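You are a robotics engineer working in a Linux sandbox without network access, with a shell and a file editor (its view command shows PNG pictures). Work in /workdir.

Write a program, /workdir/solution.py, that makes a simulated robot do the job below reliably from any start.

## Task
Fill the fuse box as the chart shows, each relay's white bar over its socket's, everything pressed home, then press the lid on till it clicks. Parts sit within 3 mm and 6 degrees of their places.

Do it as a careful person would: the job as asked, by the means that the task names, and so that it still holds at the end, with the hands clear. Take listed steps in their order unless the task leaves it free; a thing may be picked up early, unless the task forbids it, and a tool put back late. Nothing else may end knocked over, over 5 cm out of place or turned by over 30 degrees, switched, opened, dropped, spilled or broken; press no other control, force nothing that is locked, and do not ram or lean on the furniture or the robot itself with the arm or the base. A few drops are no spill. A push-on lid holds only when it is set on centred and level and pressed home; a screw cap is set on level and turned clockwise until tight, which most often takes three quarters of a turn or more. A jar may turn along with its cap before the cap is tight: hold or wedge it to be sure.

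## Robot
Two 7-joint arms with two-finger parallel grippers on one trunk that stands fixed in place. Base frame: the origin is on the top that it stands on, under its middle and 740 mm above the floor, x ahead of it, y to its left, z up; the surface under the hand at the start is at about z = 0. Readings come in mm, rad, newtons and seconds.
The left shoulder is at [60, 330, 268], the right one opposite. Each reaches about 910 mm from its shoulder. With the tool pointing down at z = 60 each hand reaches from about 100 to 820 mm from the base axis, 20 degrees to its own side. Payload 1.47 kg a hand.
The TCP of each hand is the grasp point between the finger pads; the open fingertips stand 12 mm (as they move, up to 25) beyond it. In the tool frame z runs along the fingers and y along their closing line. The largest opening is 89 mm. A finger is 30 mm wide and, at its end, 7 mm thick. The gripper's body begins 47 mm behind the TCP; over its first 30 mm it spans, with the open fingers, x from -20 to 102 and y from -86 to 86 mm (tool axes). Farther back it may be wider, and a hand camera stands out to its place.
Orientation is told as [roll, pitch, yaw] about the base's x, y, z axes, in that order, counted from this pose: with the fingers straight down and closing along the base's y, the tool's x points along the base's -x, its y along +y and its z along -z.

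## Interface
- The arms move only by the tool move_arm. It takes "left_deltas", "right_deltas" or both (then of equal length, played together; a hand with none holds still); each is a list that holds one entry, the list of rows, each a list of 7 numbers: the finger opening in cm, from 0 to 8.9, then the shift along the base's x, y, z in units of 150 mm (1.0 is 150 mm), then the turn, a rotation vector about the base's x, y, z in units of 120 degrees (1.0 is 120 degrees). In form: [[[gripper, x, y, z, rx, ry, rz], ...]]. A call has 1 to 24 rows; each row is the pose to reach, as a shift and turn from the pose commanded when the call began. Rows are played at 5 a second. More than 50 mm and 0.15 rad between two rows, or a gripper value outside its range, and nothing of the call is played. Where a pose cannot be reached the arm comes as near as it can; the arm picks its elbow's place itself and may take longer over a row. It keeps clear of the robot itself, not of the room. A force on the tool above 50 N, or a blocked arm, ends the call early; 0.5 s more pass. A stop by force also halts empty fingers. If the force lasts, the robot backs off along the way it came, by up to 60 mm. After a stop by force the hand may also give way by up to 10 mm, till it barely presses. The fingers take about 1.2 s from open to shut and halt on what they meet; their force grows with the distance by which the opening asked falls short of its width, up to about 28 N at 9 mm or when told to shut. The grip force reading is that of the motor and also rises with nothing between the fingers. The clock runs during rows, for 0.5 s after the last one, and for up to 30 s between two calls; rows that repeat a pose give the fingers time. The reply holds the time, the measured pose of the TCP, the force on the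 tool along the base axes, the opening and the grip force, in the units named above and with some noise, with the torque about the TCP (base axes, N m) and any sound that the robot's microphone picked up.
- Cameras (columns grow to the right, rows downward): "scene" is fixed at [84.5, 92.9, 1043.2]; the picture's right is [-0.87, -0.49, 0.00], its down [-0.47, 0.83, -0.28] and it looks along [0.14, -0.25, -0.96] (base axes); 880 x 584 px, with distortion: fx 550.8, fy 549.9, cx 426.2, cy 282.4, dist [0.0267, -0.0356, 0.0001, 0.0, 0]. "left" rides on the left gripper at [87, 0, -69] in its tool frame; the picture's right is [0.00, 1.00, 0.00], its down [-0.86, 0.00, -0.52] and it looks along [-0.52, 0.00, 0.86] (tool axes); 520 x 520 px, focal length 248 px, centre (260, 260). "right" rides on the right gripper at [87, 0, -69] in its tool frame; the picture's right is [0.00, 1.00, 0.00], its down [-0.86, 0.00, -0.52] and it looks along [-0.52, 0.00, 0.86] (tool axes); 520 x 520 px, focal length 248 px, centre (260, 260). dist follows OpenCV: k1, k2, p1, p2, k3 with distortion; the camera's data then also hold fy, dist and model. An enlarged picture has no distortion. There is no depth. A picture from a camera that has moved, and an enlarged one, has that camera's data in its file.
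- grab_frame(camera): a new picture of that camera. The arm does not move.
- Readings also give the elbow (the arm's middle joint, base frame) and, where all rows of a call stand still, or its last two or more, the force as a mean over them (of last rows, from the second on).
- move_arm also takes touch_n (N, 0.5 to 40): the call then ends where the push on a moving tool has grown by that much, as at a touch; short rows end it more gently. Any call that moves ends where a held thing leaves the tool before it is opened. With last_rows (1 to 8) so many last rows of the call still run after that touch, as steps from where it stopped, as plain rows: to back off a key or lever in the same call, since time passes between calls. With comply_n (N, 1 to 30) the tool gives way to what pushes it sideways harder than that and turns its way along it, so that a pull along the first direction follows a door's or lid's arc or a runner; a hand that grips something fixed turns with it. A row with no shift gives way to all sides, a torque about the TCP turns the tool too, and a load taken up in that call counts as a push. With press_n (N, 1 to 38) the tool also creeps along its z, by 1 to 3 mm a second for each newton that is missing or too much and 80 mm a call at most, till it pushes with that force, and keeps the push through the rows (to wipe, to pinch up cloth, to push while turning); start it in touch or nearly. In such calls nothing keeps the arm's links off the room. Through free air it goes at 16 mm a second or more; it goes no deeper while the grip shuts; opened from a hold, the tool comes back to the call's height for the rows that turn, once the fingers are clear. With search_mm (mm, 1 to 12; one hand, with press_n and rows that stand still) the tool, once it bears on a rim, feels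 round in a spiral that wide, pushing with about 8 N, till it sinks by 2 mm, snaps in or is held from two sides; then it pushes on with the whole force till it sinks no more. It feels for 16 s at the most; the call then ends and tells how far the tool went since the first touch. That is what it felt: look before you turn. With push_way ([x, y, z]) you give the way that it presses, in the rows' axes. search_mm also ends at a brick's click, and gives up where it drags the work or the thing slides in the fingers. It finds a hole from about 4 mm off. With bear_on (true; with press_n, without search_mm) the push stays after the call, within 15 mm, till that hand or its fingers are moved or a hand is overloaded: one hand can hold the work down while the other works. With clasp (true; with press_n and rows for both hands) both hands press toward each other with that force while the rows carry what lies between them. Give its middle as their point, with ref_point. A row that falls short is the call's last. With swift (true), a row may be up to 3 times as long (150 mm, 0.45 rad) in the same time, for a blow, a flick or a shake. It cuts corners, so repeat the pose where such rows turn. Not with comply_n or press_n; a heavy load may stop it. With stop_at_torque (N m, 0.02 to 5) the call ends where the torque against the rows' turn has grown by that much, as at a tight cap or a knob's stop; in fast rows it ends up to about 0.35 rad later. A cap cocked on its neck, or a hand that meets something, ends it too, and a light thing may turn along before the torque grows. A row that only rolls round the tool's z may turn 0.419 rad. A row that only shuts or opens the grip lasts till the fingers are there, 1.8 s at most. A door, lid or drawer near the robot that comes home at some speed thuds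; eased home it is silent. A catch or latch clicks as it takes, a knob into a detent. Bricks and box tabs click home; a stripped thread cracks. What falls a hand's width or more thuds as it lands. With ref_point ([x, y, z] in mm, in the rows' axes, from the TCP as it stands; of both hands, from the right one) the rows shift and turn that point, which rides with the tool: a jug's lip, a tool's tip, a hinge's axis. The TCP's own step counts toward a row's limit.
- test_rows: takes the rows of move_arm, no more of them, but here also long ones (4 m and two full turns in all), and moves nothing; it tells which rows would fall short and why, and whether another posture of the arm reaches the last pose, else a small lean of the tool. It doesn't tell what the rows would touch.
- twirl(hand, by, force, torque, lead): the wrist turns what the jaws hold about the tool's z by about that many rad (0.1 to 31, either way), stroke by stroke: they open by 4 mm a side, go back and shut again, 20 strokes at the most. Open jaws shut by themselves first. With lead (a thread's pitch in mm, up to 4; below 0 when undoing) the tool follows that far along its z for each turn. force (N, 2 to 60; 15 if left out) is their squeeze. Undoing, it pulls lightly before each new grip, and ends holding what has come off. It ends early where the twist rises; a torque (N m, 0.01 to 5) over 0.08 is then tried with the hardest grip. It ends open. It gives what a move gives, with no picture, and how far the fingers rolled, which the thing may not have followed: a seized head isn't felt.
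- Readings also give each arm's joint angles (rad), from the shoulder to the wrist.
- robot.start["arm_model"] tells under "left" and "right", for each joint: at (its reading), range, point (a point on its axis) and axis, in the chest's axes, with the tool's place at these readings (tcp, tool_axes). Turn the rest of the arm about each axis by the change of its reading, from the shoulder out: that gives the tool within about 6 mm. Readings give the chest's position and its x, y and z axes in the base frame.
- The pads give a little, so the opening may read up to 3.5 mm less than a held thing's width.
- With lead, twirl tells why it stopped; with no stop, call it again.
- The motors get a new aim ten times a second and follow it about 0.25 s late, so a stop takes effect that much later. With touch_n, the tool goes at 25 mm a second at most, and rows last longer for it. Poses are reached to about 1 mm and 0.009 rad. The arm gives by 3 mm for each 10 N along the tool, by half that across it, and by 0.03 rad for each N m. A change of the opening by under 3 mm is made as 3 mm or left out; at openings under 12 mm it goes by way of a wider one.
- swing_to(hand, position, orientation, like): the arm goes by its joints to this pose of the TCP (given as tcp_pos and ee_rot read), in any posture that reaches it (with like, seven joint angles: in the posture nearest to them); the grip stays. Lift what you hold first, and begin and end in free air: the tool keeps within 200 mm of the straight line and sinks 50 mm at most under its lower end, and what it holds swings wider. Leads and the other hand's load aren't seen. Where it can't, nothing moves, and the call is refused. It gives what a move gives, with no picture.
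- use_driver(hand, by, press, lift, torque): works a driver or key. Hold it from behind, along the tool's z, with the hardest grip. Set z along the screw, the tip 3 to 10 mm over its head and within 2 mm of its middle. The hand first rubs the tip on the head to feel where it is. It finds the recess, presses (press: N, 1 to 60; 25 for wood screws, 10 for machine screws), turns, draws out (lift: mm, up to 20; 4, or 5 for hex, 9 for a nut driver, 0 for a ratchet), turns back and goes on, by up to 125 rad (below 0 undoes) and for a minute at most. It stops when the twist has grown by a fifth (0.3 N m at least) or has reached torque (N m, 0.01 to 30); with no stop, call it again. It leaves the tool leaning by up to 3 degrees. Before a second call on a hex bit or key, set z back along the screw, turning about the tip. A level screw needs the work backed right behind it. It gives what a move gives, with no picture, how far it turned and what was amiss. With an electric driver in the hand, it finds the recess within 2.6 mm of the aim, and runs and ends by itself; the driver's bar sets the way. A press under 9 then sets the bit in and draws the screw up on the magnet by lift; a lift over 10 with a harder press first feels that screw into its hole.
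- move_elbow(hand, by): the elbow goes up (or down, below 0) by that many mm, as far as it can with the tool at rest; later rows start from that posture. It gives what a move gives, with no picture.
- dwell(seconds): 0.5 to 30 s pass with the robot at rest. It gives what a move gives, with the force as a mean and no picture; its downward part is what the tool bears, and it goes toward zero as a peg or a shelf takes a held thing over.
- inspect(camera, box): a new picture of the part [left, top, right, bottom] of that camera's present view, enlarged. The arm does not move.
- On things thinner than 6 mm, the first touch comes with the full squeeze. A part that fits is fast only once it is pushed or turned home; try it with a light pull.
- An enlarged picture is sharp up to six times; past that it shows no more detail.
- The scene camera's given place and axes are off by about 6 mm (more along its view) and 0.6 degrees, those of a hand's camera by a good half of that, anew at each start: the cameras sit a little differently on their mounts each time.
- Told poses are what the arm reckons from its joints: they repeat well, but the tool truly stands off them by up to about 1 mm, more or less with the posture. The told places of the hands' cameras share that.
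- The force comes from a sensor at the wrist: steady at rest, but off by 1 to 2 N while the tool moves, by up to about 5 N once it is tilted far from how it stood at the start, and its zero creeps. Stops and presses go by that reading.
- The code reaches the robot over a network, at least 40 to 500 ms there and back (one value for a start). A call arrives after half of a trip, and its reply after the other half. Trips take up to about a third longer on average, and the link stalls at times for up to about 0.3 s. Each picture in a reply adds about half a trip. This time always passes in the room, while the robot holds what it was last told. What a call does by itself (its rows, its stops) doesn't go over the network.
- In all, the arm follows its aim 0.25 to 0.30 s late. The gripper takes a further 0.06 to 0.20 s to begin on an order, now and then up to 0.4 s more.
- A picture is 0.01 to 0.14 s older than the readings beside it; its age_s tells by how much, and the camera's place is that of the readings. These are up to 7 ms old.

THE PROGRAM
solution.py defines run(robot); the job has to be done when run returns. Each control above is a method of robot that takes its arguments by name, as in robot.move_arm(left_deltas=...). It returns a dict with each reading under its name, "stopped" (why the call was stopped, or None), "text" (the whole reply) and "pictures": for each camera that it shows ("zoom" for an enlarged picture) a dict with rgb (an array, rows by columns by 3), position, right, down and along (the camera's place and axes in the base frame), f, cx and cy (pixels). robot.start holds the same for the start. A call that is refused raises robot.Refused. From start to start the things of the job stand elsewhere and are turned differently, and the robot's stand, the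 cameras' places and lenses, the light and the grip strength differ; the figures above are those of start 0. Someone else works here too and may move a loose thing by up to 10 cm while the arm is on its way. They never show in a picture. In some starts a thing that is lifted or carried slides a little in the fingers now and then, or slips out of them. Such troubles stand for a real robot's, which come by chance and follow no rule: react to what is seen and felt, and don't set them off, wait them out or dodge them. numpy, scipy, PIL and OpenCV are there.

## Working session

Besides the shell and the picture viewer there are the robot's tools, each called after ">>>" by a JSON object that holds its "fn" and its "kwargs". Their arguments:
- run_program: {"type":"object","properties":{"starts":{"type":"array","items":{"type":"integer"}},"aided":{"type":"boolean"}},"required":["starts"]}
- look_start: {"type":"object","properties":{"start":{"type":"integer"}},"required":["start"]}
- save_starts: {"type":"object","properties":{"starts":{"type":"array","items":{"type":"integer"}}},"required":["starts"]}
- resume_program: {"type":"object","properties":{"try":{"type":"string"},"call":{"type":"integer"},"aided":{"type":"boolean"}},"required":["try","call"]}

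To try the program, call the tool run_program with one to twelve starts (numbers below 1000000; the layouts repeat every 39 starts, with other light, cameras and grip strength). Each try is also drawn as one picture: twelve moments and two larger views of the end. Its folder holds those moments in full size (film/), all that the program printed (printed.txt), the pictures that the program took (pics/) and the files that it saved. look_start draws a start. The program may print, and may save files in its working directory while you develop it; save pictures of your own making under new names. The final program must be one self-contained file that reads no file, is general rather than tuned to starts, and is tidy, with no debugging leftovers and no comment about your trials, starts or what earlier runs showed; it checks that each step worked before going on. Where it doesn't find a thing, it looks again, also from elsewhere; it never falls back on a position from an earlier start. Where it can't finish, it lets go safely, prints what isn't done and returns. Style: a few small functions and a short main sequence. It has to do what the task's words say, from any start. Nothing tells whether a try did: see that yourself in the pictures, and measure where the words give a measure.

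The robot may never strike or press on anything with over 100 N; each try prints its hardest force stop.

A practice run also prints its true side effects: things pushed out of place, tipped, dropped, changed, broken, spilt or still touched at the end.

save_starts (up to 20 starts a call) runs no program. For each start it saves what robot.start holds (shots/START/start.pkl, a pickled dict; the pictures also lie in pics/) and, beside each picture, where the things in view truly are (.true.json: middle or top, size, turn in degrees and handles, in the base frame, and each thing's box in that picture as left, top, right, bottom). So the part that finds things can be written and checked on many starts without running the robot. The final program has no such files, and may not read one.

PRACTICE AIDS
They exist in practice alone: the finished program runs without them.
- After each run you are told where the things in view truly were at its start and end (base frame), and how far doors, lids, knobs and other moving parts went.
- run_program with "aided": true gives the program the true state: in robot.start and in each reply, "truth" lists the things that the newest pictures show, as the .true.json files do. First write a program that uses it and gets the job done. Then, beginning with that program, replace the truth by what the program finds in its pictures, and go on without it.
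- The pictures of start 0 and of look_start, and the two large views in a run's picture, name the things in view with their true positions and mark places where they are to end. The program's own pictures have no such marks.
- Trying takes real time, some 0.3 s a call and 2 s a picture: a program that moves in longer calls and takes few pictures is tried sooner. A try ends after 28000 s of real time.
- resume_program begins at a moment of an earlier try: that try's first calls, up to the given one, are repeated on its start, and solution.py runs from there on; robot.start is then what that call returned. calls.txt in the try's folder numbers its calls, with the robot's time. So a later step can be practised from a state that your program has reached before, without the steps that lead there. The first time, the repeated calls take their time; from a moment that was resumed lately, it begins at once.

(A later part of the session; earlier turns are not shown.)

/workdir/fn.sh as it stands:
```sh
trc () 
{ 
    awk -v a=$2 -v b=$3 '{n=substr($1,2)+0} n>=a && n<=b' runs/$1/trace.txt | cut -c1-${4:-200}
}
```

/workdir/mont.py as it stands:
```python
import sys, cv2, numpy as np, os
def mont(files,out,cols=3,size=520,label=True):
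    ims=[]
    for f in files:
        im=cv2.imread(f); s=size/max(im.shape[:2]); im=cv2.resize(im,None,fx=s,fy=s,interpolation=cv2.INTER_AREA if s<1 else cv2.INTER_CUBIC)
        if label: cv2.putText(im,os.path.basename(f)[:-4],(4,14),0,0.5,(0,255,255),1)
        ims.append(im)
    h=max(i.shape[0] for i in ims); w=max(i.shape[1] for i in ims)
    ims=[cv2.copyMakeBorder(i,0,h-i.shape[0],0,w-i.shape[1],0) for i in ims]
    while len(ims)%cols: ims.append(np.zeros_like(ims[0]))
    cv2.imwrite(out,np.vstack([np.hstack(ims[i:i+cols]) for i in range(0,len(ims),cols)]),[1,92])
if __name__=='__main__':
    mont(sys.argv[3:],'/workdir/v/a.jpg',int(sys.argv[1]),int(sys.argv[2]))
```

>>> {"fn": "run_program", "kwargs": {"starts": [144,130,139,112,178,183,91,151], "aided": true}}

```text
start 144: the program ran to its end; ended at 962 s after 481 calls; force stops 0; side effects: none; picture: runs/044_start144/film.png
truly, at the start (base frame, mm): yellow blade fuse middle [386.0, -372.0, 4.0], turned -149.0 degrees; red blade fuse middle [380.0, -218.0, 4.0], turned -176.0 degrees; green blade fuse middle [389.0, 134.0, 4.0], turned -60.0 degrees; blue blade fuse middle [168.0, 150.0, 4.0], turned 144.0 degrees; orange blade fuse middle [118.0, -225.0, 4.0], turned 89.0 degrees; green blade fuse middle [118.0, 94.0, 4.0], turned -59.0 degrees; white blade fuse middle [251.0, 222.0, 4.0], turned 35.0 degrees; lamp relay middle [102.0, 162.0, 19.0], turned -96.0 degrees; flasher relay middle [372.0, -161.0, 19.0], turned -10.0 degrees; lamp relay middle [398.0, 54.0, 19.0], turned 87.0 degrees; horn relay middle [41.0, -91.0, 19.0], turned 132.0 degrees; fuse box lid middle [96.0, -555.0, 39.0], turned 117.0 degrees; fuse chart middle [586.0, -271.0, 133.0], turned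 -109.0 degrees; black wire spool middle [715.0, 90.0, 35.0], turned 90.0 degrees; yellow wire spool middle [735.0, 200.0, 35.0], turned 90.0 degrees; red wire spool middle [720.0, 310.0, 35.0], turned 90.0 degrees
truly, at the end (base frame, mm): yellow blade fuse middle [245.0, -159.0, 50.0], turned 90.0 degrees; red blade fuse middle [245.0, -186.0, 50.0], turned -90.0 degrees; green blade fuse middle [245.0, -294.0, 50.0], turned -90.0 degrees; blue blade fuse middle [245.0, -240.0, 50.0], turned 90.0 degrees; orange blade fuse middle [245.0, -267.0, 50.0], turned 90.0 degrees; green blade fuse middle [245.0, -213.0, 50.0], turned 90.0 degrees; white blade fuse middle [245.0, -321.0, 50.0], turned 90.0 degrees; lamp relay middle [307.0, -265.0, 53.0], turned -90.0 degrees; flasher relay middle [307.0, -214.0, 54.0], turned -90.0 degrees; lamp relay middle [307.0, -164.0, 54.0], turned -90.0 degrees; horn relay middle [307.0, -315.0, 53.0], turned -90.0 degrees; fuse box lid middle [272.0, -240.0, 61.0], turned 90.0 degrees; notebook middle [660.0, 680.0, 7.0], turned -102.0 degrees; torch middle [700.0, -760.0, 22.0], turned -40.0 degrees; insulating tape middle [710.0, -600.0, 10.0], turned -90.0 degrees; brush set carton middle [140.0, 770.0, 10.0], turned 7.0 degrees
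The box is filled and closed.
chart moved [0. 0. 0.] 0.0 seen at start
real 1574 cpu 244

start 130: the program ran to its end; ended at 980 s after 453 calls; force stops 0; side effects: none; picture: runs/044_start130/film.png
truly, at the start (base frame, mm): yellow blade fuse middle [181.0, -191.0, 4.0], turned 10.0 degrees; red blade fuse middle [149.0, -214.0, 4.0], turned -87.0 degrees; green blade fuse middle [151.0, 32.0, 4.0], turned 147.0 degrees; blue blade fuse middle [257.0, 214.0, 4.0], turned -109.0 degrees; orange blade fuse middle [373.0, 65.0, 4.0], turned -23.0 degrees; green blade fuse middle [313.0, 151.0, 4.0], turned -85.0 degrees; white blade fuse middle [394.0, -201.0, 4.0], turned 76.0 degrees; lamp relay middle [105.0, 118.0, 19.0], turned -54.0 degrees; flasher relay middle [383.0, -61.0, 19.0], turned -160.0 degrees; lamp relay middle [65.0, -81.0, 19.0], turned 25.0 degrees; horn relay middle [456.0, -7.0, 19.0], turned 28.0 degrees; fuse box lid middle [323.0, -587.0, 39.0], turned 128.0 degrees; fuse chart middle [618.0, -303.0, 133.0], turned -71.0 degrees; black wire spool middle [715.0, 90.0, 35.0], turned 90.0 degrees; yellow wire spool middle [735.0, 200.0, 35.0], turned 90.0 degrees
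truly, at the end (base frame, mm): yellow blade fuse middle [245.0, -159.0, 50.0], turned 90.0 degrees; red blade fuse middle [245.0, -186.0, 50.0], turned -90.0 degrees; green blade fuse middle [245.0, -213.0, 50.0], turned 90.0 degrees; blue blade fuse middle [245.0, -240.0, 50.0], turned 90.0 degrees; orange blade fuse middle [245.0, -267.0, 50.0], turned 90.0 degrees; green blade fuse middle [245.0, -294.0, 50.0], turned -90.0 degrees; white blade fuse middle [245.0, -321.0, 50.0], turned 90.0 degrees; lamp relay middle [307.0, -165.0, 53.0], turned -90.0 degrees; flasher relay middle [307.0, -214.0, 54.0], turned -90.0 degrees; lamp relay middle [307.0, -264.0, 54.0], turned -90.0 degrees; horn relay middle [307.0, -314.0, 54.0], turned -90.0 degrees; fuse box lid middle [272.0, -240.0, 61.0], turned 90.0 degrees; notebook middle [660.0, 680.0, 7.0], turned -102.0 degrees; torch middle [700.0, -760.0, 22.0], turned -40.0 degrees; insulating tape middle [710.0, -600.0, 10.0], turned -90.0 degrees; brush set carton middle [140.0, 770.0, 10.0], turned 7.0 degrees
truly, parts that move: brown mailer right lid wing turns from 90 (shut) to 0 (open) degrees: 0 at the start, 0 to 0 on the way, 0 at the end
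The box is filled and closed.
chart moved [0. 0. 0.] 0.0 seen at start
real 1684 cpu 247

start 139: the program ran to its end; ended at 5232 s after 2183 calls; force stops 0; side effects: none; picture: runs/044_start139/film.png
truly, at the start (base frame, mm): yellow blade fuse middle [120.0, 38.0, 4.0], turned -162.0 degrees; red blade fuse middle [395.0, -110.0, 4.0], turned -175.0 degrees; green blade fuse middle [229.0, 167.0, 4.0], turned 114.0 degrees; blue blade fuse middle [360.0, 80.0, 4.0], turned 2.0 degrees; orange blade fuse middle [142.0, -66.0, 4.0], turned 144.0 degrees; green blade fuse middle [169.0, 4.0, 4.0], turned 66.0 degrees; white blade fuse middle [376.0, 146.0, 4.0], turned 102.0 degrees; lamp relay middle [183.0, -281.0, 19.0], turned -126.0 degrees; flasher relay middle [429.0, 40.0, 19.0], turned -48.0 degrees; lamp relay middle [377.0, -198.0, 14.0], turned 77.0 degrees; horn relay middle [157.0, -207.0, 19.0], turned 2.0 degrees; fuse box lid middle [181.0, -489.0, 39.0], turned -17.0 degrees; fuse chart middle [560.0, -313.0, 133.0], turned -97.0 degrees; black wire spool middle [715.0, 90.0, 35.0], turned 90.0 degrees
truly, at the end (base frame, mm): yellow blade fuse middle [245.0, -159.0, 50.0], turned 90.0 degrees; red blade fuse middle [245.0, -186.0, 50.0], turned 90.0 degrees; green blade fuse middle [245.0, -213.0, 50.0], turned 90.0 degrees; blue blade fuse middle [245.0, -321.0, 50.0], turned 90.0 degrees; orange blade fuse middle [142.0, -66.0, 4.0], turned 144.0 degrees; green blade fuse middle [245.0, -294.0, 50.0], turned 90.0 degrees; white blade fuse middle [245.0, -240.0, 50.0], turned 90.0 degrees; lamp relay middle [307.0, -164.0, 54.0], turned -90.0 degrees; flasher relay middle [307.0, -214.0, 54.0], turned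 -90.0 degrees; lamp relay middle [307.0, -265.0, 53.0], turned -90.0 degrees; horn relay middle [307.0, -315.0, 53.0], turned -90.0 degrees; fuse box lid middle [181.0, -489.0, 39.0], turned -17.0 degrees; notebook middle [660.0, 680.0, 7.0], turned -102.0 degrees; torch middle [700.0, -760.0, 22.0], turned -40.0 degrees; insulating tape middle [710.0, -600.0, 10.0], turned -90.0 degrees
truly, parts that move: brown mailer right lid wing turns from 90 (shut) to 0 (open) degrees: 0 at the start, 0 to 0 on the way, 0 at the end
Setback: the black relay is no longer where it was seen
Setback: a part is not to be found
Setback: a part is not to be found
Setback: a part is not to be found
Setback: a part is not to be found
Setback: a part is not to be found
Setback: a part is not to be found
Setback: a part is not to be found
Setback: a part is not to be found
Setback: a part is not to be found
Setback: a part is not to be found
Not done: the yellow fuse, the lid
chart moved [0. 0. 0.] 0.0 seen at start
real 7879 cpu 3044

start 112: the program ran to its end; ended at 916 s after 480 calls; force stops 0; side effects: none; picture: runs/044_start112/film.png
truly, at the start (base frame, mm): yellow blade fuse middle [154.0, 205.0, 4.0], turned 27.0 degrees; red blade fuse middle [142.0, -22.0, 4.0], turned -101.0 degrees; green blade fuse middle [156.0, -146.0, 4.0], turned 108.0 degrees; blue blade fuse middle [124.0, -208.0, 4.0], turned -69.0 degrees; orange blade fuse middle [73.0, -104.0, 4.0], turned 161.0 degrees; green blade fuse middle [376.0, -226.0, 4.0], turned 81.0 degrees; white blade fuse middle [285.0, 160.0, 4.0], turned 81.0 degrees; lamp relay middle [113.0, 86.0, 19.0], turned -42.0 degrees; flasher relay middle [376.0, -33.0, 19.0], turned -109.0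 degrees; lamp relay middle [375.0, -102.0, 19.0], turned 22.0 degrees; horn relay middle [167.0, 93.0, 19.0], turned -17.0 degrees; fuse box lid middle [262.0, -522.0, 39.0], turned 34.0 degrees; fuse chart middle [544.0, -128.0, 133.0], turned -91.0 degrees; black wire spool middle [715.0, 90.0, 35.0], turned 90.0 degrees; yellow wire spool middle [735.0, 200.0, 35.0], turned 90.0 degrees; red wire spool middle [720.0, 310.0, 35.0], turned 90.0 degrees
truly, at the end (base frame, mm): yellow blade fuse middle [245.0, -159.0, 50.0], turned 90.0 degrees; red blade fuse middle [245.0, -186.0, 50.0], turned 90.0 degrees; green blade fuse middle [245.0, -294.0, 50.0], turned 90.0 degrees; blue blade fuse middle [245.0, -240.0, 50.0], turned 90.0 degrees; orange blade fuse middle [245.0, -267.0, 50.0], turned 90.0 degrees; green blade fuse middle [245.0, -213.0, 50.0], turned 90.0 degrees; white blade fuse middle [245.0, -321.0, 50.0], turned 90.0 degrees; lamp relay middle [307.0, -265.0, 53.0], turned -90.0 degrees; flasher relay middle [307.0, -215.0, 53.0], turned -90.0 degrees; lamp relay middle [307.0, -164.0, 54.0], turned -90.0 degrees; horn relay middle [307.0, -315.0, 53.0], turned -90.0 degrees; fuse box lid middle [272.0, -240.0, 61.0], turned 90.0 degrees; notebook middle [660.0, 680.0, 7.0], turned -102.0 degrees; torch middle [700.0, -760.0, 22.0], turned -40.0 degrees; insulating tape middle [710.0, -600.0, 10.0], turned -90.0 degrees
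The box is filled and closed.
chart moved [0. 0. 0.] 0.0 seen at start
real 1511 cpu 188

start 178: the program ran to its end; ended at 1209 s after 540 calls; force stops 0; side effects: none; picture: runs/044_start178/film.png
truly, at the start (base frame, mm): yellow blade fuse middle [120.0, 38.0, 4.0], turned -162.0 degrees; red blade fuse middle [395.0, -110.0, 4.0], turned -175.0 degrees; green blade fuse middle [229.0, 167.0, 4.0], turned 114.0 degrees; blue blade fuse middle [360.0, 80.0, 4.0], turned 2.0 degrees; orange blade fuse middle [142.0, -66.0, 4.0], turned 144.0 degrees; green blade fuse middle [169.0, 4.0, 4.0], turned 66.0 degrees; white blade fuse middle [376.0, 146.0, 4.0], turned 102.0 degrees; lamp relay middle [183.0, -281.0, 19.0], turned -126.0 degrees; flasher relay middle [429.0, 40.0, 19.0], turned -48.0 degrees; lamp relay middle [377.0, -198.0, 14.0], turned 77.0 degrees; horn relay middle [157.0, -207.0, 19.0], turned 2.0 degrees; fuse box lid middle [181.0, -489.0, 39.0], turned -17.0 degrees; fuse chart middle [560.0, -313.0, 133.0], turned -97.0 degrees; black wire spool middle [715.0, 90.0, 35.0], turned 90.0 degrees
truly, at the end (base frame, mm): yellow blade fuse middle [245.0, -159.0, 50.0], turned 90.0 degrees; red blade fuse middle [245.0, -186.0, 50.0], turned -90.0 degrees; green blade fuse middle [245.0, -213.0, 50.0], turned 90.0 degrees; blue blade fuse middle [245.0, -240.0, 50.0], turned 90.0 degrees; orange blade fuse middle [245.0, -267.0, 50.0], turned 90.0 degrees; green blade fuse middle [245.0, -294.0, 50.0], turned 90.0 degrees; white blade fuse middle [245.0, -321.0, 50.0], turned 90.0 degrees; lamp relay middle [307.0, -264.0, 54.0], turned -90.0 degrees; flasher relay middle [307.0, -214.0, 54.0], turned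 -90.0 degrees; lamp relay middle [307.0, -165.0, 53.0], turned -90.0 degrees; horn relay middle [307.0, -315.0, 53.0], turned -90.0 degrees; fuse box lid middle [272.0, -240.0, 61.0], turned -90.0 degrees; notebook middle [660.0, 680.0, 7.0], turned -102.0 degrees; torch middle [700.0, -760.0, 22.0], turned -40.0 degrees; insulating tape middle [710.0, -600.0, 10.0], turned -90.0 degrees
Setback: the right hand did not get hold of the black relay
Setback: the black relay is no longer where it was seen
The box is filled and closed.
chart moved [0. 0. 0.] 0.0 seen at start
real 1751 cpu 273

start 183: the program ran to its end; ended at 986 s after 484 calls; force stops 0; side effects: none; picture: runs/044_start183/film.png
truly, at the start (base frame, mm): yellow blade fuse middle [385.0, -372.0, 4.0], turned -149.0 degrees; red blade fuse middle [380.0, -218.0, 4.0], turned -176.0 degrees; green blade fuse middle [389.0, 134.0, 4.0], turned -60.0 degrees; blue blade fuse middle [168.0, 150.0, 4.0], turned 144.0 degrees; orange blade fuse middle [118.0, -225.0, 4.0], turned 89.0 degrees; green blade fuse middle [118.0, 94.0, 4.0], turned -59.0 degrees; white blade fuse middle [251.0, 222.0, 4.0], turned 35.0 degrees; lamp relay middle [102.0, 162.0, 19.0], turned -96.0 degrees; flasher relay middle [372.0, -161.0, 19.0], turned -10.0 degrees; lamp relay middle [398.0, 54.0, 19.0], turned 87.0 degrees; horn relay middle [41.0, -91.0, 19.0], turned 132.0 degrees; fuse box lid middle [96.0, -555.0, 39.0], turned 117.0 degrees; fuse chart middle [586.0, -271.0, 133.0], turned -109.0 degrees; black wire spool middle [715.0, 90.0, 35.0], turned 90.0 degrees; yellow wire spool middle [735.0, 200.0, 35.0], turned 90.0 degrees; red wire spool middle [720.0, 310.0, 35.0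], turned 90.0 degrees
truly, at the end (base frame, mm): yellow blade fuse middle [245.0, -159.0, 50.0], turned 90.0 degrees; red blade fuse middle [245.0, -186.0, 50.0], turned -90.0 degrees; green blade fuse middle [245.0, -294.0, 50.0], turned 90.0 degrees; blue blade fuse middle [245.0, -240.0, 50.0], turned 90.0 degrees; orange blade fuse middle [245.0, -267.0, 50.0], turned 90.0 degrees; green blade fuse middle [245.0, -213.0, 50.0], turned 90.0 degrees; white blade fuse middle [245.0, -321.0, 50.0], turned 90.0 degrees; lamp relay middle [306.0, -265.0, 54.0], turned -90.0 degrees; flasher relay middle [307.0, -215.0, 53.0], turned -90.0 degrees; lamp relay middle [307.0, -165.0, 53.0], turned -91.0 degrees; horn relay middle [307.0, -315.0, 53.0], turned -90.0 degrees; fuse box lid middle [272.0, -240.0, 61.0], turned 90.0 degrees; notebook middle [660.0, 680.0, 7.0], turned -102.0 degrees; torch middle [700.0, -760.0, 22.0], turned -40.0 degrees; insulating tape middle [710.0, -600.0, 10.0], turned -90.0 degrees
Setback: the fingers got no proper hold of the green fuse
The box is filled and closed.
chart moved [0. 0. 0.] 0.0 seen at start
real 1669 cpu 259

start 91: the program ran to its end; ended at 953 s after 462 calls; force stops 0; side effects: none; picture: runs/044_start91/film.png
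truly, at the start (base frame, mm): yellow blade fuse middle [181.0, -191.0, 4.0], turned 10.0 degrees; red blade fuse middle [149.0, -214.0, 4.0], turned -87.0 degrees; green blade fuse middle [151.0, 32.0, 4.0], turned 147.0 degrees; blue blade fuse middle [257.0, 214.0, 4.0], turned -109.0 degrees; orange blade fuse middle [373.0, 65.0, 4.0], turned -23.0 degrees; green blade fuse middle [313.0, 151.0, 4.0], turned -85.0 degrees; white blade fuse middle [394.0, -201.0, 4.0], turned 76.0 degrees; lamp relay middle [105.0, 118.0, 19.0], turned -54.0 degrees; flasher relay middle [383.0, -61.0, 19.0], turned -160.0 degrees; lamp relay middle [65.0, -81.0, 19.0], turned 25.0 degrees; horn relay middle [456.0, -7.0, 19.0], turned 28.0 degrees; fuse box lid middle [323.0, -587.0, 39.0], turned 128.0 degrees; fuse chart middle [618.0, -303.0, 133.0], turned -71.0 degrees; black wire spool middle [715.0, 90.0, 35.0], turned 90.0 degrees; yellow wire spool middle [735.0, 200.0, 35.0], turned 90.0 degrees; insulating tape middle [710.0, -600.0, 10.0], turned -90.0 degrees
truly, at the end (base frame, mm): yellow blade fuse middle [245.0, -159.0, 50.0], turned 90.0 degrees; red blade fuse middle [245.0, -186.0, 50.0], turned 90.0 degrees; green blade fuse middle [245.0, -213.0, 50.0], turned 90.0 degrees; blue blade fuse middle [245.0, -240.0, 50.0], turned 90.0 degrees; orange blade fuse middle [245.0, -267.0, 50.0], turned 90.0 degrees; green blade fuse middle [245.0, -294.0, 50.0], turned -90.0 degrees; white blade fuse middle [245.0, -321.0, 50.0], turned 90.0 degrees; lamp relay middle [307.0, -165.0, 53.0], turned -90.0 degrees; flasher relay middle [307.0, -214.0, 54.0], turned -90.0 degrees; lamp relay middle [307.0, -264.0, 54.0], turned -90.0 degrees; horn relay middle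 [307.0, -314.0, 54.0], turned -90.0 degrees; fuse box lid middle [272.0, -240.0, 61.0], turned 90.0 degrees; notebook middle [660.0, 680.0, 7.0], turned -102.0 degrees; torch middle [700.0, -760.0, 22.0], turned -40.0 degrees; insulating tape middle [710.0, -600.0, 10.0], turned -90.0 degrees; brown mailer right lid wing middle [281.0, 977.0, 2.0], turned to 0.0 degrees (shut 90.0, open 0.0)
truly, parts that move: brown mailer right lid wing turns from 90 (shut) to 0 (open) degrees: 0 at the start, 0 to 0 on the way, 0 at the end
The box is filled and closed.
chart moved [0. 0. 0.] 0.0 seen at start
real 1633 cpu 214

start 151: the program ran to its end; ended at 931 s after 501 calls; force stops 0; side effects: none; picture: runs/044_start151/film.png
truly, at the start (base frame, mm): yellow blade fuse middle [154.0, 205.0, 4.0], turned 27.0 degrees; red blade fuse middle [142.0, -22.0, 4.0], turned -101.0 degrees; green blade fuse middle [156.0, -146.0, 4.0], turned 108.0 degrees; blue blade fuse middle [124.0, -208.0, 4.0], turned -69.0 degrees; orange blade fuse middle [73.0, -104.0, 4.0], turned 161.0 degrees; green blade fuse middle [376.0, -226.0, 4.0], turned 81.0 degrees; white blade fuse middle [285.0, 160.0, 4.0], turned 81.0 degrees; lamp relay middle [113.0, 86.0, 19.0], turned -42.0 degrees; flasher relay middle [376.0, -33.0, 19.0], turned -109.0 degrees; lamp relay middle [375.0, -102.0, 19.0], turned 22.0 degrees; horn relay middle [167.0, 93.0, 19.0], turned -17.0 degrees; fuse box lid middle [262.0, -522.0, 39.0], turned 34.0 degrees; fuse chart middle [544.0, -128.0, 133.0], turned -91.0 degrees; black wire spool middle [715.0, 90.0, 35.0], turned 90.0 degrees
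truly, at the end (base frame, mm): yellow blade fuse middle [245.0, -159.0, 50.0], turned 90.0 degrees; red blade fuse middle [245.0, -186.0, 50.0], turned 90.0 degrees; green blade fuse middle [245.0, -213.0, 50.0], turned 90.0 degrees; blue blade fuse middle [245.0, -240.0, 50.0], turned 90.0 degrees; orange blade fuse middle [245.0, -267.0, 50.0], turned -90.0 degrees; green blade fuse middle [245.0, -294.0, 50.0], turned 90.0 degrees; white blade fuse middle [245.0, -321.0, 50.0], turned 90.0 degrees; lamp relay middle [307.0, -165.0, 53.0], turned -90.0 degrees; flasher relay middle [307.0, -215.0, 53.0], turned -90.0 degrees; lamp relay middle [307.0, -264.0, 54.0], turned -90.0 degrees; horn relay middle [307.0, -315.0, 53.0], turned -90.0 degrees; fuse box lid middle [272.0, -240.0, 61.0], turned 90.0 degrees; torch middle [700.0, -760.0, 22.0], turned -40.0 degrees; insulating tape middle [710.0, -600.0, 10.0], turned -90.0 degrees
Setback: the fingers got no proper hold of the black relay
Setback: the fingers got no proper hold of the white fuse
The box is filled and closed.
chart moved [0. 0. 0.] 0.0 seen at start
real 1564 cpu 197
```

```bash
cd /workdir; . ./fn.sh; head -3 runs/044_start139/trace.txt; ls runs/044_start139/pics | head -16 | tr '\n' ' '; head -18 runs/044_start139/calls.txt | tr '\n' ';'; P=$(ls runs/044_start139/pics/*.png | grep -v 000_ | head -6); python3 mont.py 3 520 $P
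```

```text
[18 35s] chart ['black', 'yellow', 'black', 'blue', 'yellow', 'red', 'green', 'blue', 'yellow', 'green', 'blue'] [ 535.9 -313.2  131.7] lid [ 178.6 -490.5]
[30 65s] calib left [ 272.5 -239.3   -0. ] [ 0.3  0.  -0. ] [-4.4 -1.  -2.3 -0.  -0.2  0. ]
[42 90s] calib right [ 272.7 -240.1   -0. ] [-0.3  0.  -0. ] [ 3.9 -0.1 -1.1 -0.3 -0.  -0.2]
000_left.json 000_left.png 000_right.json 000_right.png 000_scene.json 000_scene.png 011_left.json 011_left.png 018_right.json 018_right.png 021_right.json 021_right.png 022_zoom.json 022_zoom.png 029_zoom.json 029_zoom.png 1 0.9 s move_arm;2 1.9 s move_arm;3 3.3 s move_arm;4 5.1 s move_arm;5 7.2 s swing_to;6 8.6 s swing_to;7 9.6 s swing_to;8 11.1 s swing_to;9 11.4 s grab_frame;10 14.8 s swing_to;11 15.9 s swing_to;12 18.3 s swing_to;13 20.1 s swing_to;14 22.1 s swing_to;15 22.3 s grab_frame;16 35.0 s swing_to;17 35.2 s grab_frame;18 36.9 s inspect;
```

View /workdir/v/a.jpg

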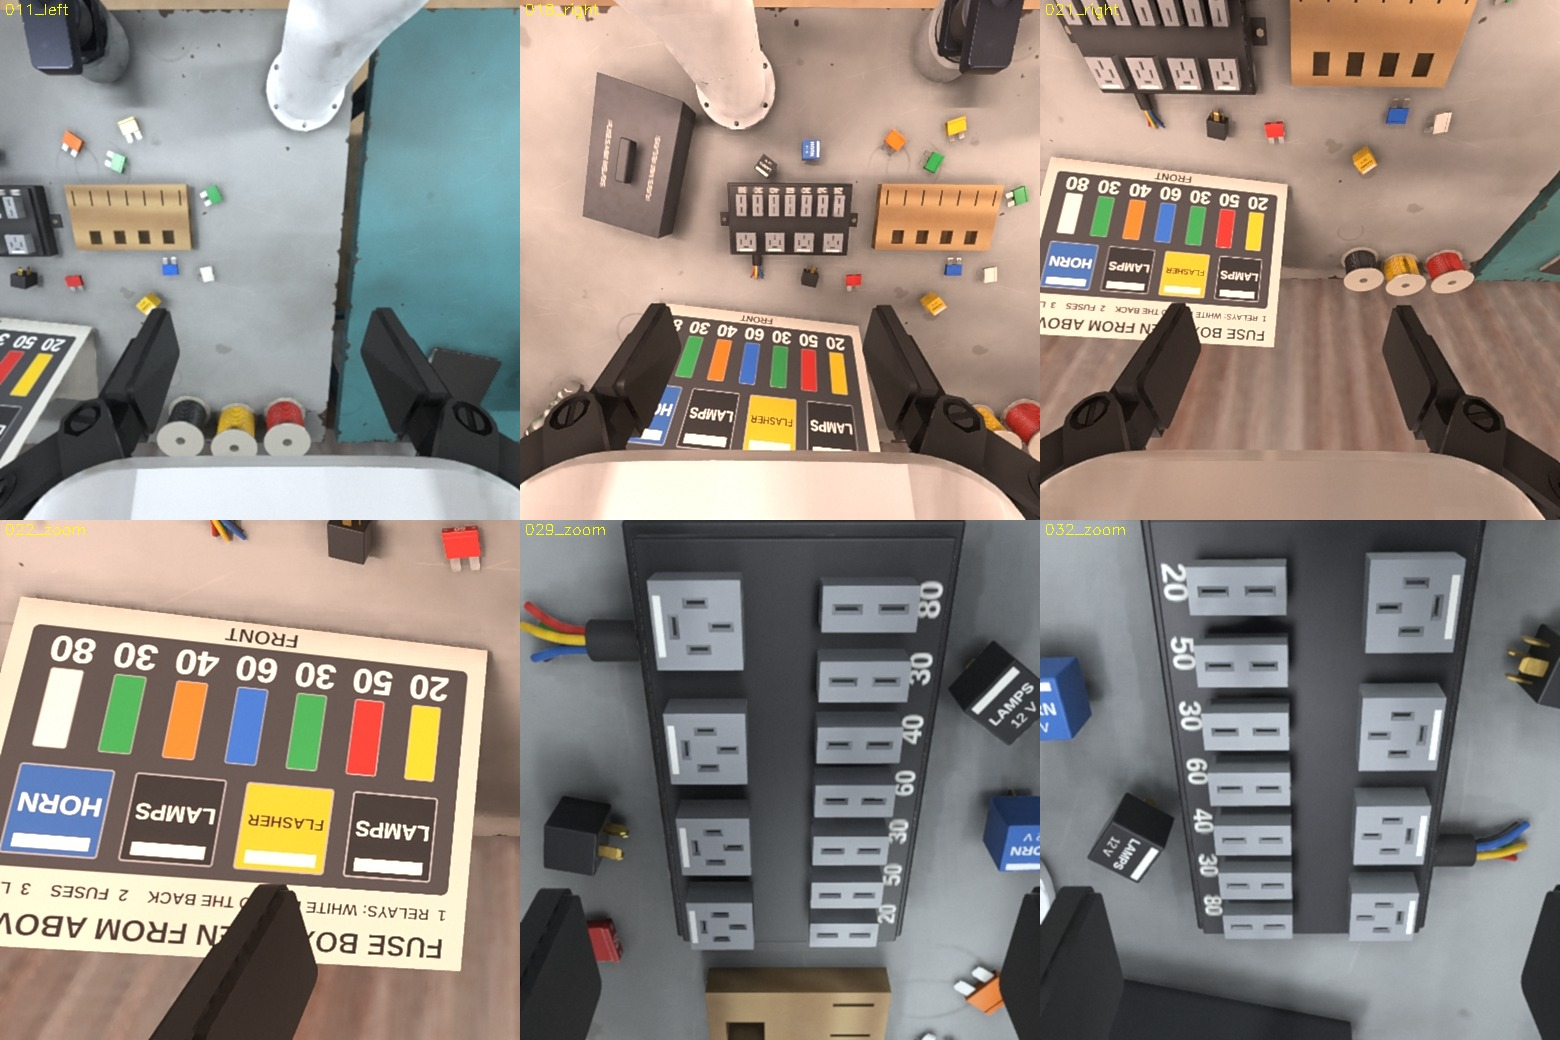

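```bash
cd /workdir; ls; wc -l src/*; cat src/b_parts.py
```

```text
__pycache__
both.sh
box1.pkl
boxes.pkl
build.sh
dev.py
e70.py
e71.py
e72.py
e73.py
ed.py
fn.sh
geo.py
geo1.pkl
kin.py
m1.py
m2.py
m3.py
measure.py
mont.py
off.py
pics
runs
shots
show.py
solution.py
src
src_w7_start
start0
t1.py
t10.py
t11.py
t12.py
t13.py
t14.py
t15.py
t16.py
t17.py
t18.py
t19.py
t2.py
t20.py
t21.py
t22.py
t23.py
t24.py
t25.py
t26.py
t27.py
t28.py
t29.py
t3.py
t30.py
t31.py
t32.py
t33.py
t34.py
t4.py
t5.py
t6.py
t7.py
t8.py
t9.py
tools.py
v
   229 src/a_shapes.py
   129 src/b_parts.py
   228 src/b_sight.py
   301 src/c_arms.py
   214 src/d_bench.py
   170 src/e_plan.py
   414 src/f_acts.py
    23 src/x_bench.py
    48 src/x_collect.py
    99 src/x_dev.py
    29 src/x_fault.py
     6 src/x_lidonly.py
    25 src/x_probe.py
    35 src/x_probe2.py
    33 src/x_probe3.py
    19 src/x_probe4.py
    15 src/x_probe5.py
    10 src/x_res.py
  2027 total


# ---------------------------------------------------------- finding parts

# Per colour: its hue and the least saturation that counts as that colour.
HUES = {"red": (2, 0.26), "orange": (21, 0.26), "yellow": (44, 0.3), "green": (133, 0.08), "blue": (224, 0.18)}
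COLOURS = [*HUES, "white", "black"]
# The ways a part may rest: how far it is tipped from upright, and how it may be rolled about its own axis.
STANCES = {FUSE: [(87, [0]), (0, [0])], RELAY: [(0, [0]), (180, [0]), (90, [0, 90, 180, 270])]}


def middle(part):
    return place(part.frame, part.shape.centre)


def tints(view, holder=None, others=()):
    """Per pixel the index of its colour; -1 where it shows bench or holder, -2 where it can't be told."""
    grey = view.hand.grey
    hue, saturation, value = cv2.split(cv2.cvtColor(np.float32(view.rgb / grey * grey.mean()), cv2.COLOR_RGB2HSV))
    hues, least = np.array(list(HUES.values())).T
    nearest = np.abs((hue[..., None] - hues + 180) % 360 - 180).argmin(2)
    vivid = (saturation > least[nearest]) & (saturation * value > 14)
    clear = view.bench_mask(others)
    wood = clear & ~view.bench_mask([holder]) if holder else 0 * clear > 0
    bare = clear & ~wood & ~vivid
    level = np.uint8(np.where(bare, value, np.median(value[bare]) if bare.any() else 128).clip(0, 255)[::5, ::5])
    level = cv2.resize(cv2.medianBlur(level, 2 * int(min(11 / view.grain(view.ahead), 50)) + 3), value.shape)
    plain = np.select([~clear, value > 1.17 * level, value < 0.62 * level], [-2, len(HUES), len(HUES) + 1], -1)
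    result = np.where(vivid, nearest, plain)
    if wood.any():
        wood = cv2.dilate(np.uint8(wood), np.ones((15, 15))) > 0
        result[wood & vivid & (np.abs(hue - np.median(hue[wood & vivid])) < 5.5)] = -1
    return result


def colour_at(view, labels, points):
    """The hue that a good share of the points show, and more of them than show black; or None."""
    x, y = np.int32(view.pixels(points).clip(0, len(labels) - 1)).T
    *counts, _, black = [np.sum(labels[y, x] == k) for k in range(len(COLOURS))]
    return COLOURS[np.argmax(counts)] if max(counts) > max(0.3 * len(points), black) else None


def fill_map(labels, colour):
    """Above zero where a picture shows the colour, below where it shows something else."""
    wrong = -1 if colour in HUES else np.where((labels >= 0) & (labels < len(HUES)), -1, -0.4 * (labels > -2))
    return np.float32(np.where(labels == COLOURS.index(colour), 1, wrong))


def blotches(view, labels):
    """The colours and middle pixels of patches that may be parts, the fullest first."""
    found = []
    for k, colour in enumerate(COLOURS):
        share = cv2.GaussianBlur(np.float32(labels == k), (0, 0), 7 / view.grain(view.ahead))
        wide = cv2.blur(share, (int(90 / view.grain(view.ahead)),) * 2, borderType=cv2.BORDER_REPLICATE)
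        share -= np.maximum(2 * wide - 0.4, 0)
        peaks = np.argwhere((share == cv2.dilate(share, np.ones((9, 9)))) & (share > (0.25 if colour in HUES else 0.4)))
        found += [(share[y, x], colour, np.array([x, y])) for y, x in peaks]
    return [entry[1:] for entry in sorted(found, key=lambda entry: -entry[0])]


def surface(view, pixel, supports):
    """The point just short of where a pixel's ray meets the bench or a support."""
    end = view.on_level(pixel[None], 0)[0]
    line = end + np.outer(np.arange(120, -1, -1), unit(view.eye[:3, 3] - end))
    inside = np.min([support.distance(line) for support in supports], 0) < 0
    return line[max(np.argmax(np.r_[inside, True]) - 12, 0)]


def settle(part, view, supports):
    """Slide a part along the line of sight till it lies on the bench or a support."""
    ray = unit(middle(part) - view.eye[:3, 3])
    slides = -place(part.frame, part.shape.points)[:, 2].min() / ray[2] - np.arange(0, 70, 0.5)
    body = place(part.frame, part.shape.skin) + slides[:, None, None] * ray
    depths = np.min([support.distance(body).min(1) for support in supports], 0)
    part.frame = pose(slides[0 if depths[0] > -2 else np.argmax(depths > -0.2)] * ray) @ part.frame
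    return part


def judged(part, view, fill, others, tolerance=0.7):
    """The part, with how much of the picture it explains and how clearly."""
    hits, (skin, areas) = edge_hits(part, [view], tolerance, others), view.faces(part, others)
    filled = view.sample(fill, skin[None])[0] @ areas if len(skin) else 0
    part.merit, part.clarity = (hits - 0.4).sum() + filled / 15, hits.sum() / (len(hits) + 20)
    return part


def best_of(parts):
    return max(parts, key=lambda part: part.merit)


def blend(parts):
    """The best of some guesses at one part, drawn toward those that are nearly as good."""
    best = best_of(parts)
    steps = offset(best.frame, np.array([part.frame for part in parts]))
    best.frame = moved(best.frame, np.average(steps, 0, np.exp([(part.merit - best.merit) / 6 for part in parts])))
    return best


def lying(shape, view, spot, fill, supports, things):
    """The likeliest poses of a part that rests on one of its faces."""
    for tip, rolls in STANCES[shape]:
        frames = [pose(spot) @ turn(Z, yaw) @ turn(Y, tip) @ turn(Z, roll) @ pose(-shape.centre)
                  for roll in rolls for yaw in np.arange(0, 360, 7.5)]
        for part in match(shape, frames, view, 16, things, fill)[:4]:
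            yield judged(fit(settle(part, view, supports), [view], (2.5, 1.5, 1), LEVEL, things), view, fill, things)


def leaning(shape, view, spot, fill, supports, things):
    """The likeliest poses of a part that leans any way."""
    chance = np.random.default_rng(0)
    frames = [pose(spot, axes) @ pose(-shape.centre) for axes in Rotation.random(1000, chance).as_matrix()]
    for reach, spread in ((12, 0.15), (4, 0.07)):
        leads = [settle(part, view, supports) for part in match(shape, frames, view, reach, things, fill)[:12]]
        frames = [moved(part.frame @ pose(shape.centre), np.r_[0, 0, 0, chance.normal(0, spread, 3)]) @ pose(-shape.centre)
                  for part in leads for _ in range(20)]
    for part in match(shape, frames, view, 3, things, fill)[:5]:
        fit(part, [view], (2.5, 1.5, 1), LEANING, things)
        yield judged(fit(settle(part, view, supports), [view], (1, 1), LEANING / 20, things), view, fill, things)


def recognise(view, labels, colour, shapes, spot, supports, others=()):
    """The part of a colour that best explains the picture near a spot."""
    fill, things = fill_map(labels, colour), (*supports, *others)
    part = best_of(lead for shape in shapes for lead in lying(shape, view, spot, fill, supports, things))
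    if part.merit > 15 and part.clarity < 0.72:
        other = best_of(lead for shape in shapes for lead in leaning(shape, view, middle(part), fill, supports, things))
        part = other if other.merit > 1.1 * part.merit else part
    part.colour = colour
    return part
```

```bash
cd /workdir; cat src/d_bench.py
```

```text
# -------------------------------------------------------------- the bench

class Bench:
    """The robot's hands, and what they know of the things before them."""

    def __init__(self, robot):
        self.robot, self.reading = robot, robot.start
        self.focal = robot.start["pictures"]["left"]["f"]
        self.hands = left, right = [Hand(self, name) for name in ("left", "right")]
        left.other, right.other = right, left
        shoulders = [hand.arm.pivots[0] for hand in self.hands]
        self.feet, self.seen_feet = robot_feet(shoulders, 30, 0), robot_feet(shoulders, 0, 3)
        self.box = self.holder = self.lid = self.chart = None
        self.empty, self.seated, self.loose = [], [], []
        self.failures, self.mirages, self.last_place, self.clicked = [], [], None, False

    def ask(self, control, **arguments):
        try:
            return getattr(self.robot, control)(**arguments)
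        except self.robot.Refused as refusal:
            raise NoWay(f"{control} was refused: {refusal}") from None

    def call(self, control, **arguments):
        """Move, and check that nothing stopped the arm unasked and that the hands still hold what they held."""
        self.reading = self.ask(control, **arguments)
        self.clicked |= any(sound in self.reading["text"].partition("heard")[2] for sound in ("snap", "click"))
        for hand in self.hands:
            if hand.held and hand.opening < hand.asked + 1.5:
                lost, self.last_place, hand.held = hand.held, hand.tool[:3, 3], None
                raise Setback(f"{title(lost)} slipped from the {hand.name} hand")
        if self.reading["stopped"] and not {"touch_n", "press_n"} & set(arguments):
            raise Setback(self.reading["stopped"])

    def large_things(self):
        return [thing for thing in (self.feet, self.box, self.holder, self.lid, self.chart or UNSEEN) if thing]

    def supports(self):
        return [self.box, self.holder, Thing(BOX_FITTINGS, self.box.frame), *self.seated]

    def obstacles(self, but=None):
        return [*self.supports(), Thing(WIRES, self.box.frame), self.feet, self.lid, self.chart,
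                *(part for part in self.loose if part is not but)]

    def labels(self, view):
        fittings = [Thing(shape, self.box.frame) for shape in (BOX_FITTINGS, WIRES)]
        return tints(view, self.holder, [self.box, *fittings, self.lid, self.chart, *self.seated])

    @contextlib.contextmanager
    def trying(self, kind, tool):
        """Note a try as failed unless it runs to its end."""
        self.failures.append((kind, tool))
        yield
        self.failures.pop()

    def doubts(self, kind, tool):
        """A cost for each try of this kind that has failed here, more if it was just like this one."""
        steps = [offset(tool, failed) for was, failed in self.failures if was == kind]
        return sum(5 * (np.linalg.norm(step[:3]) < 40) + 10 * (np.linalg.norm(step * [1, 1, 1, 40, 40, 40]) < 12) for step in steps)

    def crowding(self, spots, but=None):
        """A cost for each spot of the bench as a place to pick a part up from."""
        cost = np.linalg.norm(spots[..., :2] - (400, 0), axis=-1) / 60 + np.maximum(60 - spots[..., 0], 0) / 3
        for height, wanted in ((8, 50), (60, 75), (130, 120)):
            points = spots * (1, 1, 0) + height * Z
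            cost += np.maximum(wanted - np.min([thing.distance(points, wanted) for thing in self.obstacles(but)], 0), 0) / 6
        return cost

    def distrust(self, part):
        """Forget a part, and pass over its place in the next survey."""
        self.loose = [other for other in self.loose if other is not part]
        self.mirages.append((part.colour, middle(part)))

    def missing(self):
        """How many parts of each shape and colour the empty sockets need beyond the known ones."""
        return tally(self.empty) - tally(self.loose)


def tally(things):
    return Counter((thing.shape, thing.colour) for thing in things)


def glance(hands, point, distance, headings, slant):
    """Bring the handiest camera to where it sees a point; returns its hand, or None."""
    tools = [sighting(np.array(point, float), distance, heading, slant) for heading in headings]
    options = [(cost, hand, tool) for hand in hands
               for cost, tool in zip(hand.postures([[tool] for tool in tools])[0], tools) if cost < np.inf]
    for _, hand, tool in sorted(options, key=lambda option: option[0])[:3]:
        try:
            hand.go(tool)
            return hand
        except Setback as setback:
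            print("Trying another view:", setback)
    return None


def find_large_things(bench):
    """Look over the bench for the box, the parts holder and the lid."""
    views = []
    for x, y, heading in ((350, 260, 0), (300, 120, 30), (250, 400, -30)):
        for hand in sorted(bench.hands, key=lambda hand: hand.side * hand.tool[1, 3]):
            if glance([hand], (x, y * hand.side, 0), 480, [heading * hand.side], 15):
                views.append(hand.look())
                hand.grey = np.median(views[-1].rgb[views[-1].bench_mask()], 0) if hand.grey is None else hand.grey
        bench.box = bench.box or locate(BOX, views)
        bench.holder = bench.holder or bench.box and locate(HOLDER, views, [bench.box])
        bench.lid = bench.lid or bench.holder and locate(LID, views, [bench.box, bench.holder])
        if bench.lid and all(hand.grey is not None for hand in bench.hands):
            return
    raise Setback("the box, the holder or the lid is not to be seen")


def tile_colour(view, tile):
    points = place(tile, grid(np.linspace(-28, 16, 8), np.linspace(-8, 8, 5), 0))
    return colour_at(view, tints(view), points) or (
        "white" if np.median(view.sample(view.rgb, points[None])) > view.hand.grey.mean() else "black")


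def read_chart(bench):
    """Find the chart and note the colour that each socket is to take."""
    for shift in (0, 200, -200, 400, -400):
        hand = glance(bench.hands, (600, bench.box.frame[1, 3] / 2 + 50 + shift, 100), 500, [0], 50)
        view = hand and hand.look()
        chart = view and locate(CHART, [view], [bench.box])
        if chart and view.shows(place(chart.frame, np.vstack([RELAY_TILES, FUSE_TILES]))).all():
            view = hand.look(chart.frame[:3, 3], 460)
            fit(chart, [view], (4, 3, 2), FREE)
            slots = [Thing(shape, pose(socket) @ turn(Z, yaw), tile_colour(view, chart.frame @ pose(tile)))
                     for shape, sockets, tiles, yaw in ((RELAY, RELAY_SOCKETS, RELAY_TILES, 0), (FUSE, FUSE_SOCKETS, FUSE_TILES, 90))
                     for socket, tile in zip(sockets, tiles)]
            bench.chart = chart
            return slots
    raise Setback("the chart is not to be seen")


def calibrate_hand(bench, hand):
    """Learn how a hand's camera sits, and with that the box's exact place."""
    centre, views = place(bench.box.frame, 35 * Z), []
    for heading in (90, -90, 0, 45, -45, 180):
        if len(views) < 3 and glance([hand], centre, 240, [heading], 31):
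            views.append(hand.look(centre, 230))
    bench.box.frame = calibrate(hand, bench.box, views)
    return hand.look()


def get_bearings(bench):
    for hand in bench.hands:
        high = raised(hand.tool, max(345 - hand.tool[2, 3], 0))
        hand.glide((high, 25), (high, 25), (eased(high, 100), 35))
    find_large_things(bench)
    slots = read_chart(bench)
    views = [calibrate_hand(bench, hand) for hand in bench.hands]
    fit(bench.holder, views, (8, 5, 3, 2), others=[bench.box])
    bench.empty = [Thing(slot.shape, bench.box.frame @ slot.frame, slot.colour) for slot in slots]


# ------------------------------------------------------------- the survey

def examine(bench, hand, spot, colour, shapes, proof=0):
    """Look closely at a spot; returns the part that lies there, or None if the picture falls short of the proof."""
    view = hand.look(spot, 100)
    if view is None:
        return None
    labels = bench.labels(view)
    spots = [(found, surface(view, pixel, bench.supports())) for found, pixel in blotches(view, labels)]
    spots = [(np.linalg.norm(at - spot) + 40 * (found != colour), found, at) for found, at in spots
             if np.linalg.norm(at - spot) < 30 and (found == colour or colour == "white" and found in HUES)]
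    _, colour, spot = min(spots, key=lambda entry: entry[0], default=(0, colour, spot))
    part = recognise(view, labels, colour, shapes, spot, bench.supports(), [bench.lid, bench.chart])
    if part.merit < 35 or part.clarity < 0.52 or part.merit + 300 * (part.clarity - 0.52) < proof:
        return None
    part.colour = colour_at(view, labels, view.faces(part, bench.supports())[0]) or colour
    return part


def spot_parts(bench, hand, strict):
    """Add the missing parts that a hand's camera sees to the loose ones."""
    view, tried = hand.look(), []
    for colour, pixel in blotches(view, bench.labels(view)):
        shapes = [shape for shape, wanted in bench.missing() if wanted == colour or colour == "white" and shape is FUSE]
        spot = surface(view, pixel, bench.supports())
        ray = spot + np.outer(np.arange(-20, 50, 2), unit(view.eye[:3, 3] - spot))
        known = [part for part in bench.loose + bench.seated if part.distance(ray).min() < 4]
        if (not shapes or len(tried) > 20 or any(part.colour == colour or colour not in HUES for part in known)
                or not -45 < spot[0] < 620 or np.linalg.norm(spot - view.ahead) > 420
                or any(np.linalg.norm(spot - other) < 20 and colour == was for was, other in tried + bench.mirages)):
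            continue
        tried.append((colour, spot))
        shapes += [slot.shape for slot in bench.empty if slot.colour == colour]
        part = examine(bench, hand, spot, colour, set(shapes), 110 if strict else 0 if colour in HUES else 82)
        if part:
            bench.loose = [other for other in bench.loose if np.linalg.norm(middle(other) - middle(part)) > 12] + [part]


def survey(bench, shape):
    """Look from one place after another till no part is missing; from the later places only for one shape."""
    y = bench.holder.frame[1, 3] - 30
    vantages = [((330, y - 200, 0), 460, [0], 15), ((330, y + 200, 0), 460, [0], 15),
                ((130, y, 0), 380, [90, -90, 180], 25), ((300, y - 100, 0), 360, [90, 135], 15),
                ((300, y + 100, 0), 360, [-90, -135], 15), ((200, y + 300, 0), 400, [90, 45], 30),
                ((200, y - 300, 0), 400, [-90, -45], 30), ((430, y, 0), 400, [0, 45, -45], 20),
                ((100, y + 150, 0), 330, [180, 135, -135], 30), ((100, y - 150, 0), 330, [180, 135, -135], 30)]
    if bench.last_place is not None:
        vantages = [(bench.last_place * (1, 1, 0), 340, range(0, 360, 45), 15)] + vantages
    for count, vantage in enumerate(vantages):
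        if not any(count < 4 or lacking is shape for lacking, _ in bench.missing()):
            return
        hand = glance(bench.hands, *vantage)
        if hand:
            spot_parts(bench, hand, strict=count < 5)
    if bench.missing():
        spare = tally(bench.loose) - tally(bench.empty)  # one of these may be the missing part, taken for another
        bench.loose, bench.mirages = [part for part in bench.loose if (part.shape, part.colour) not in spare], []
```

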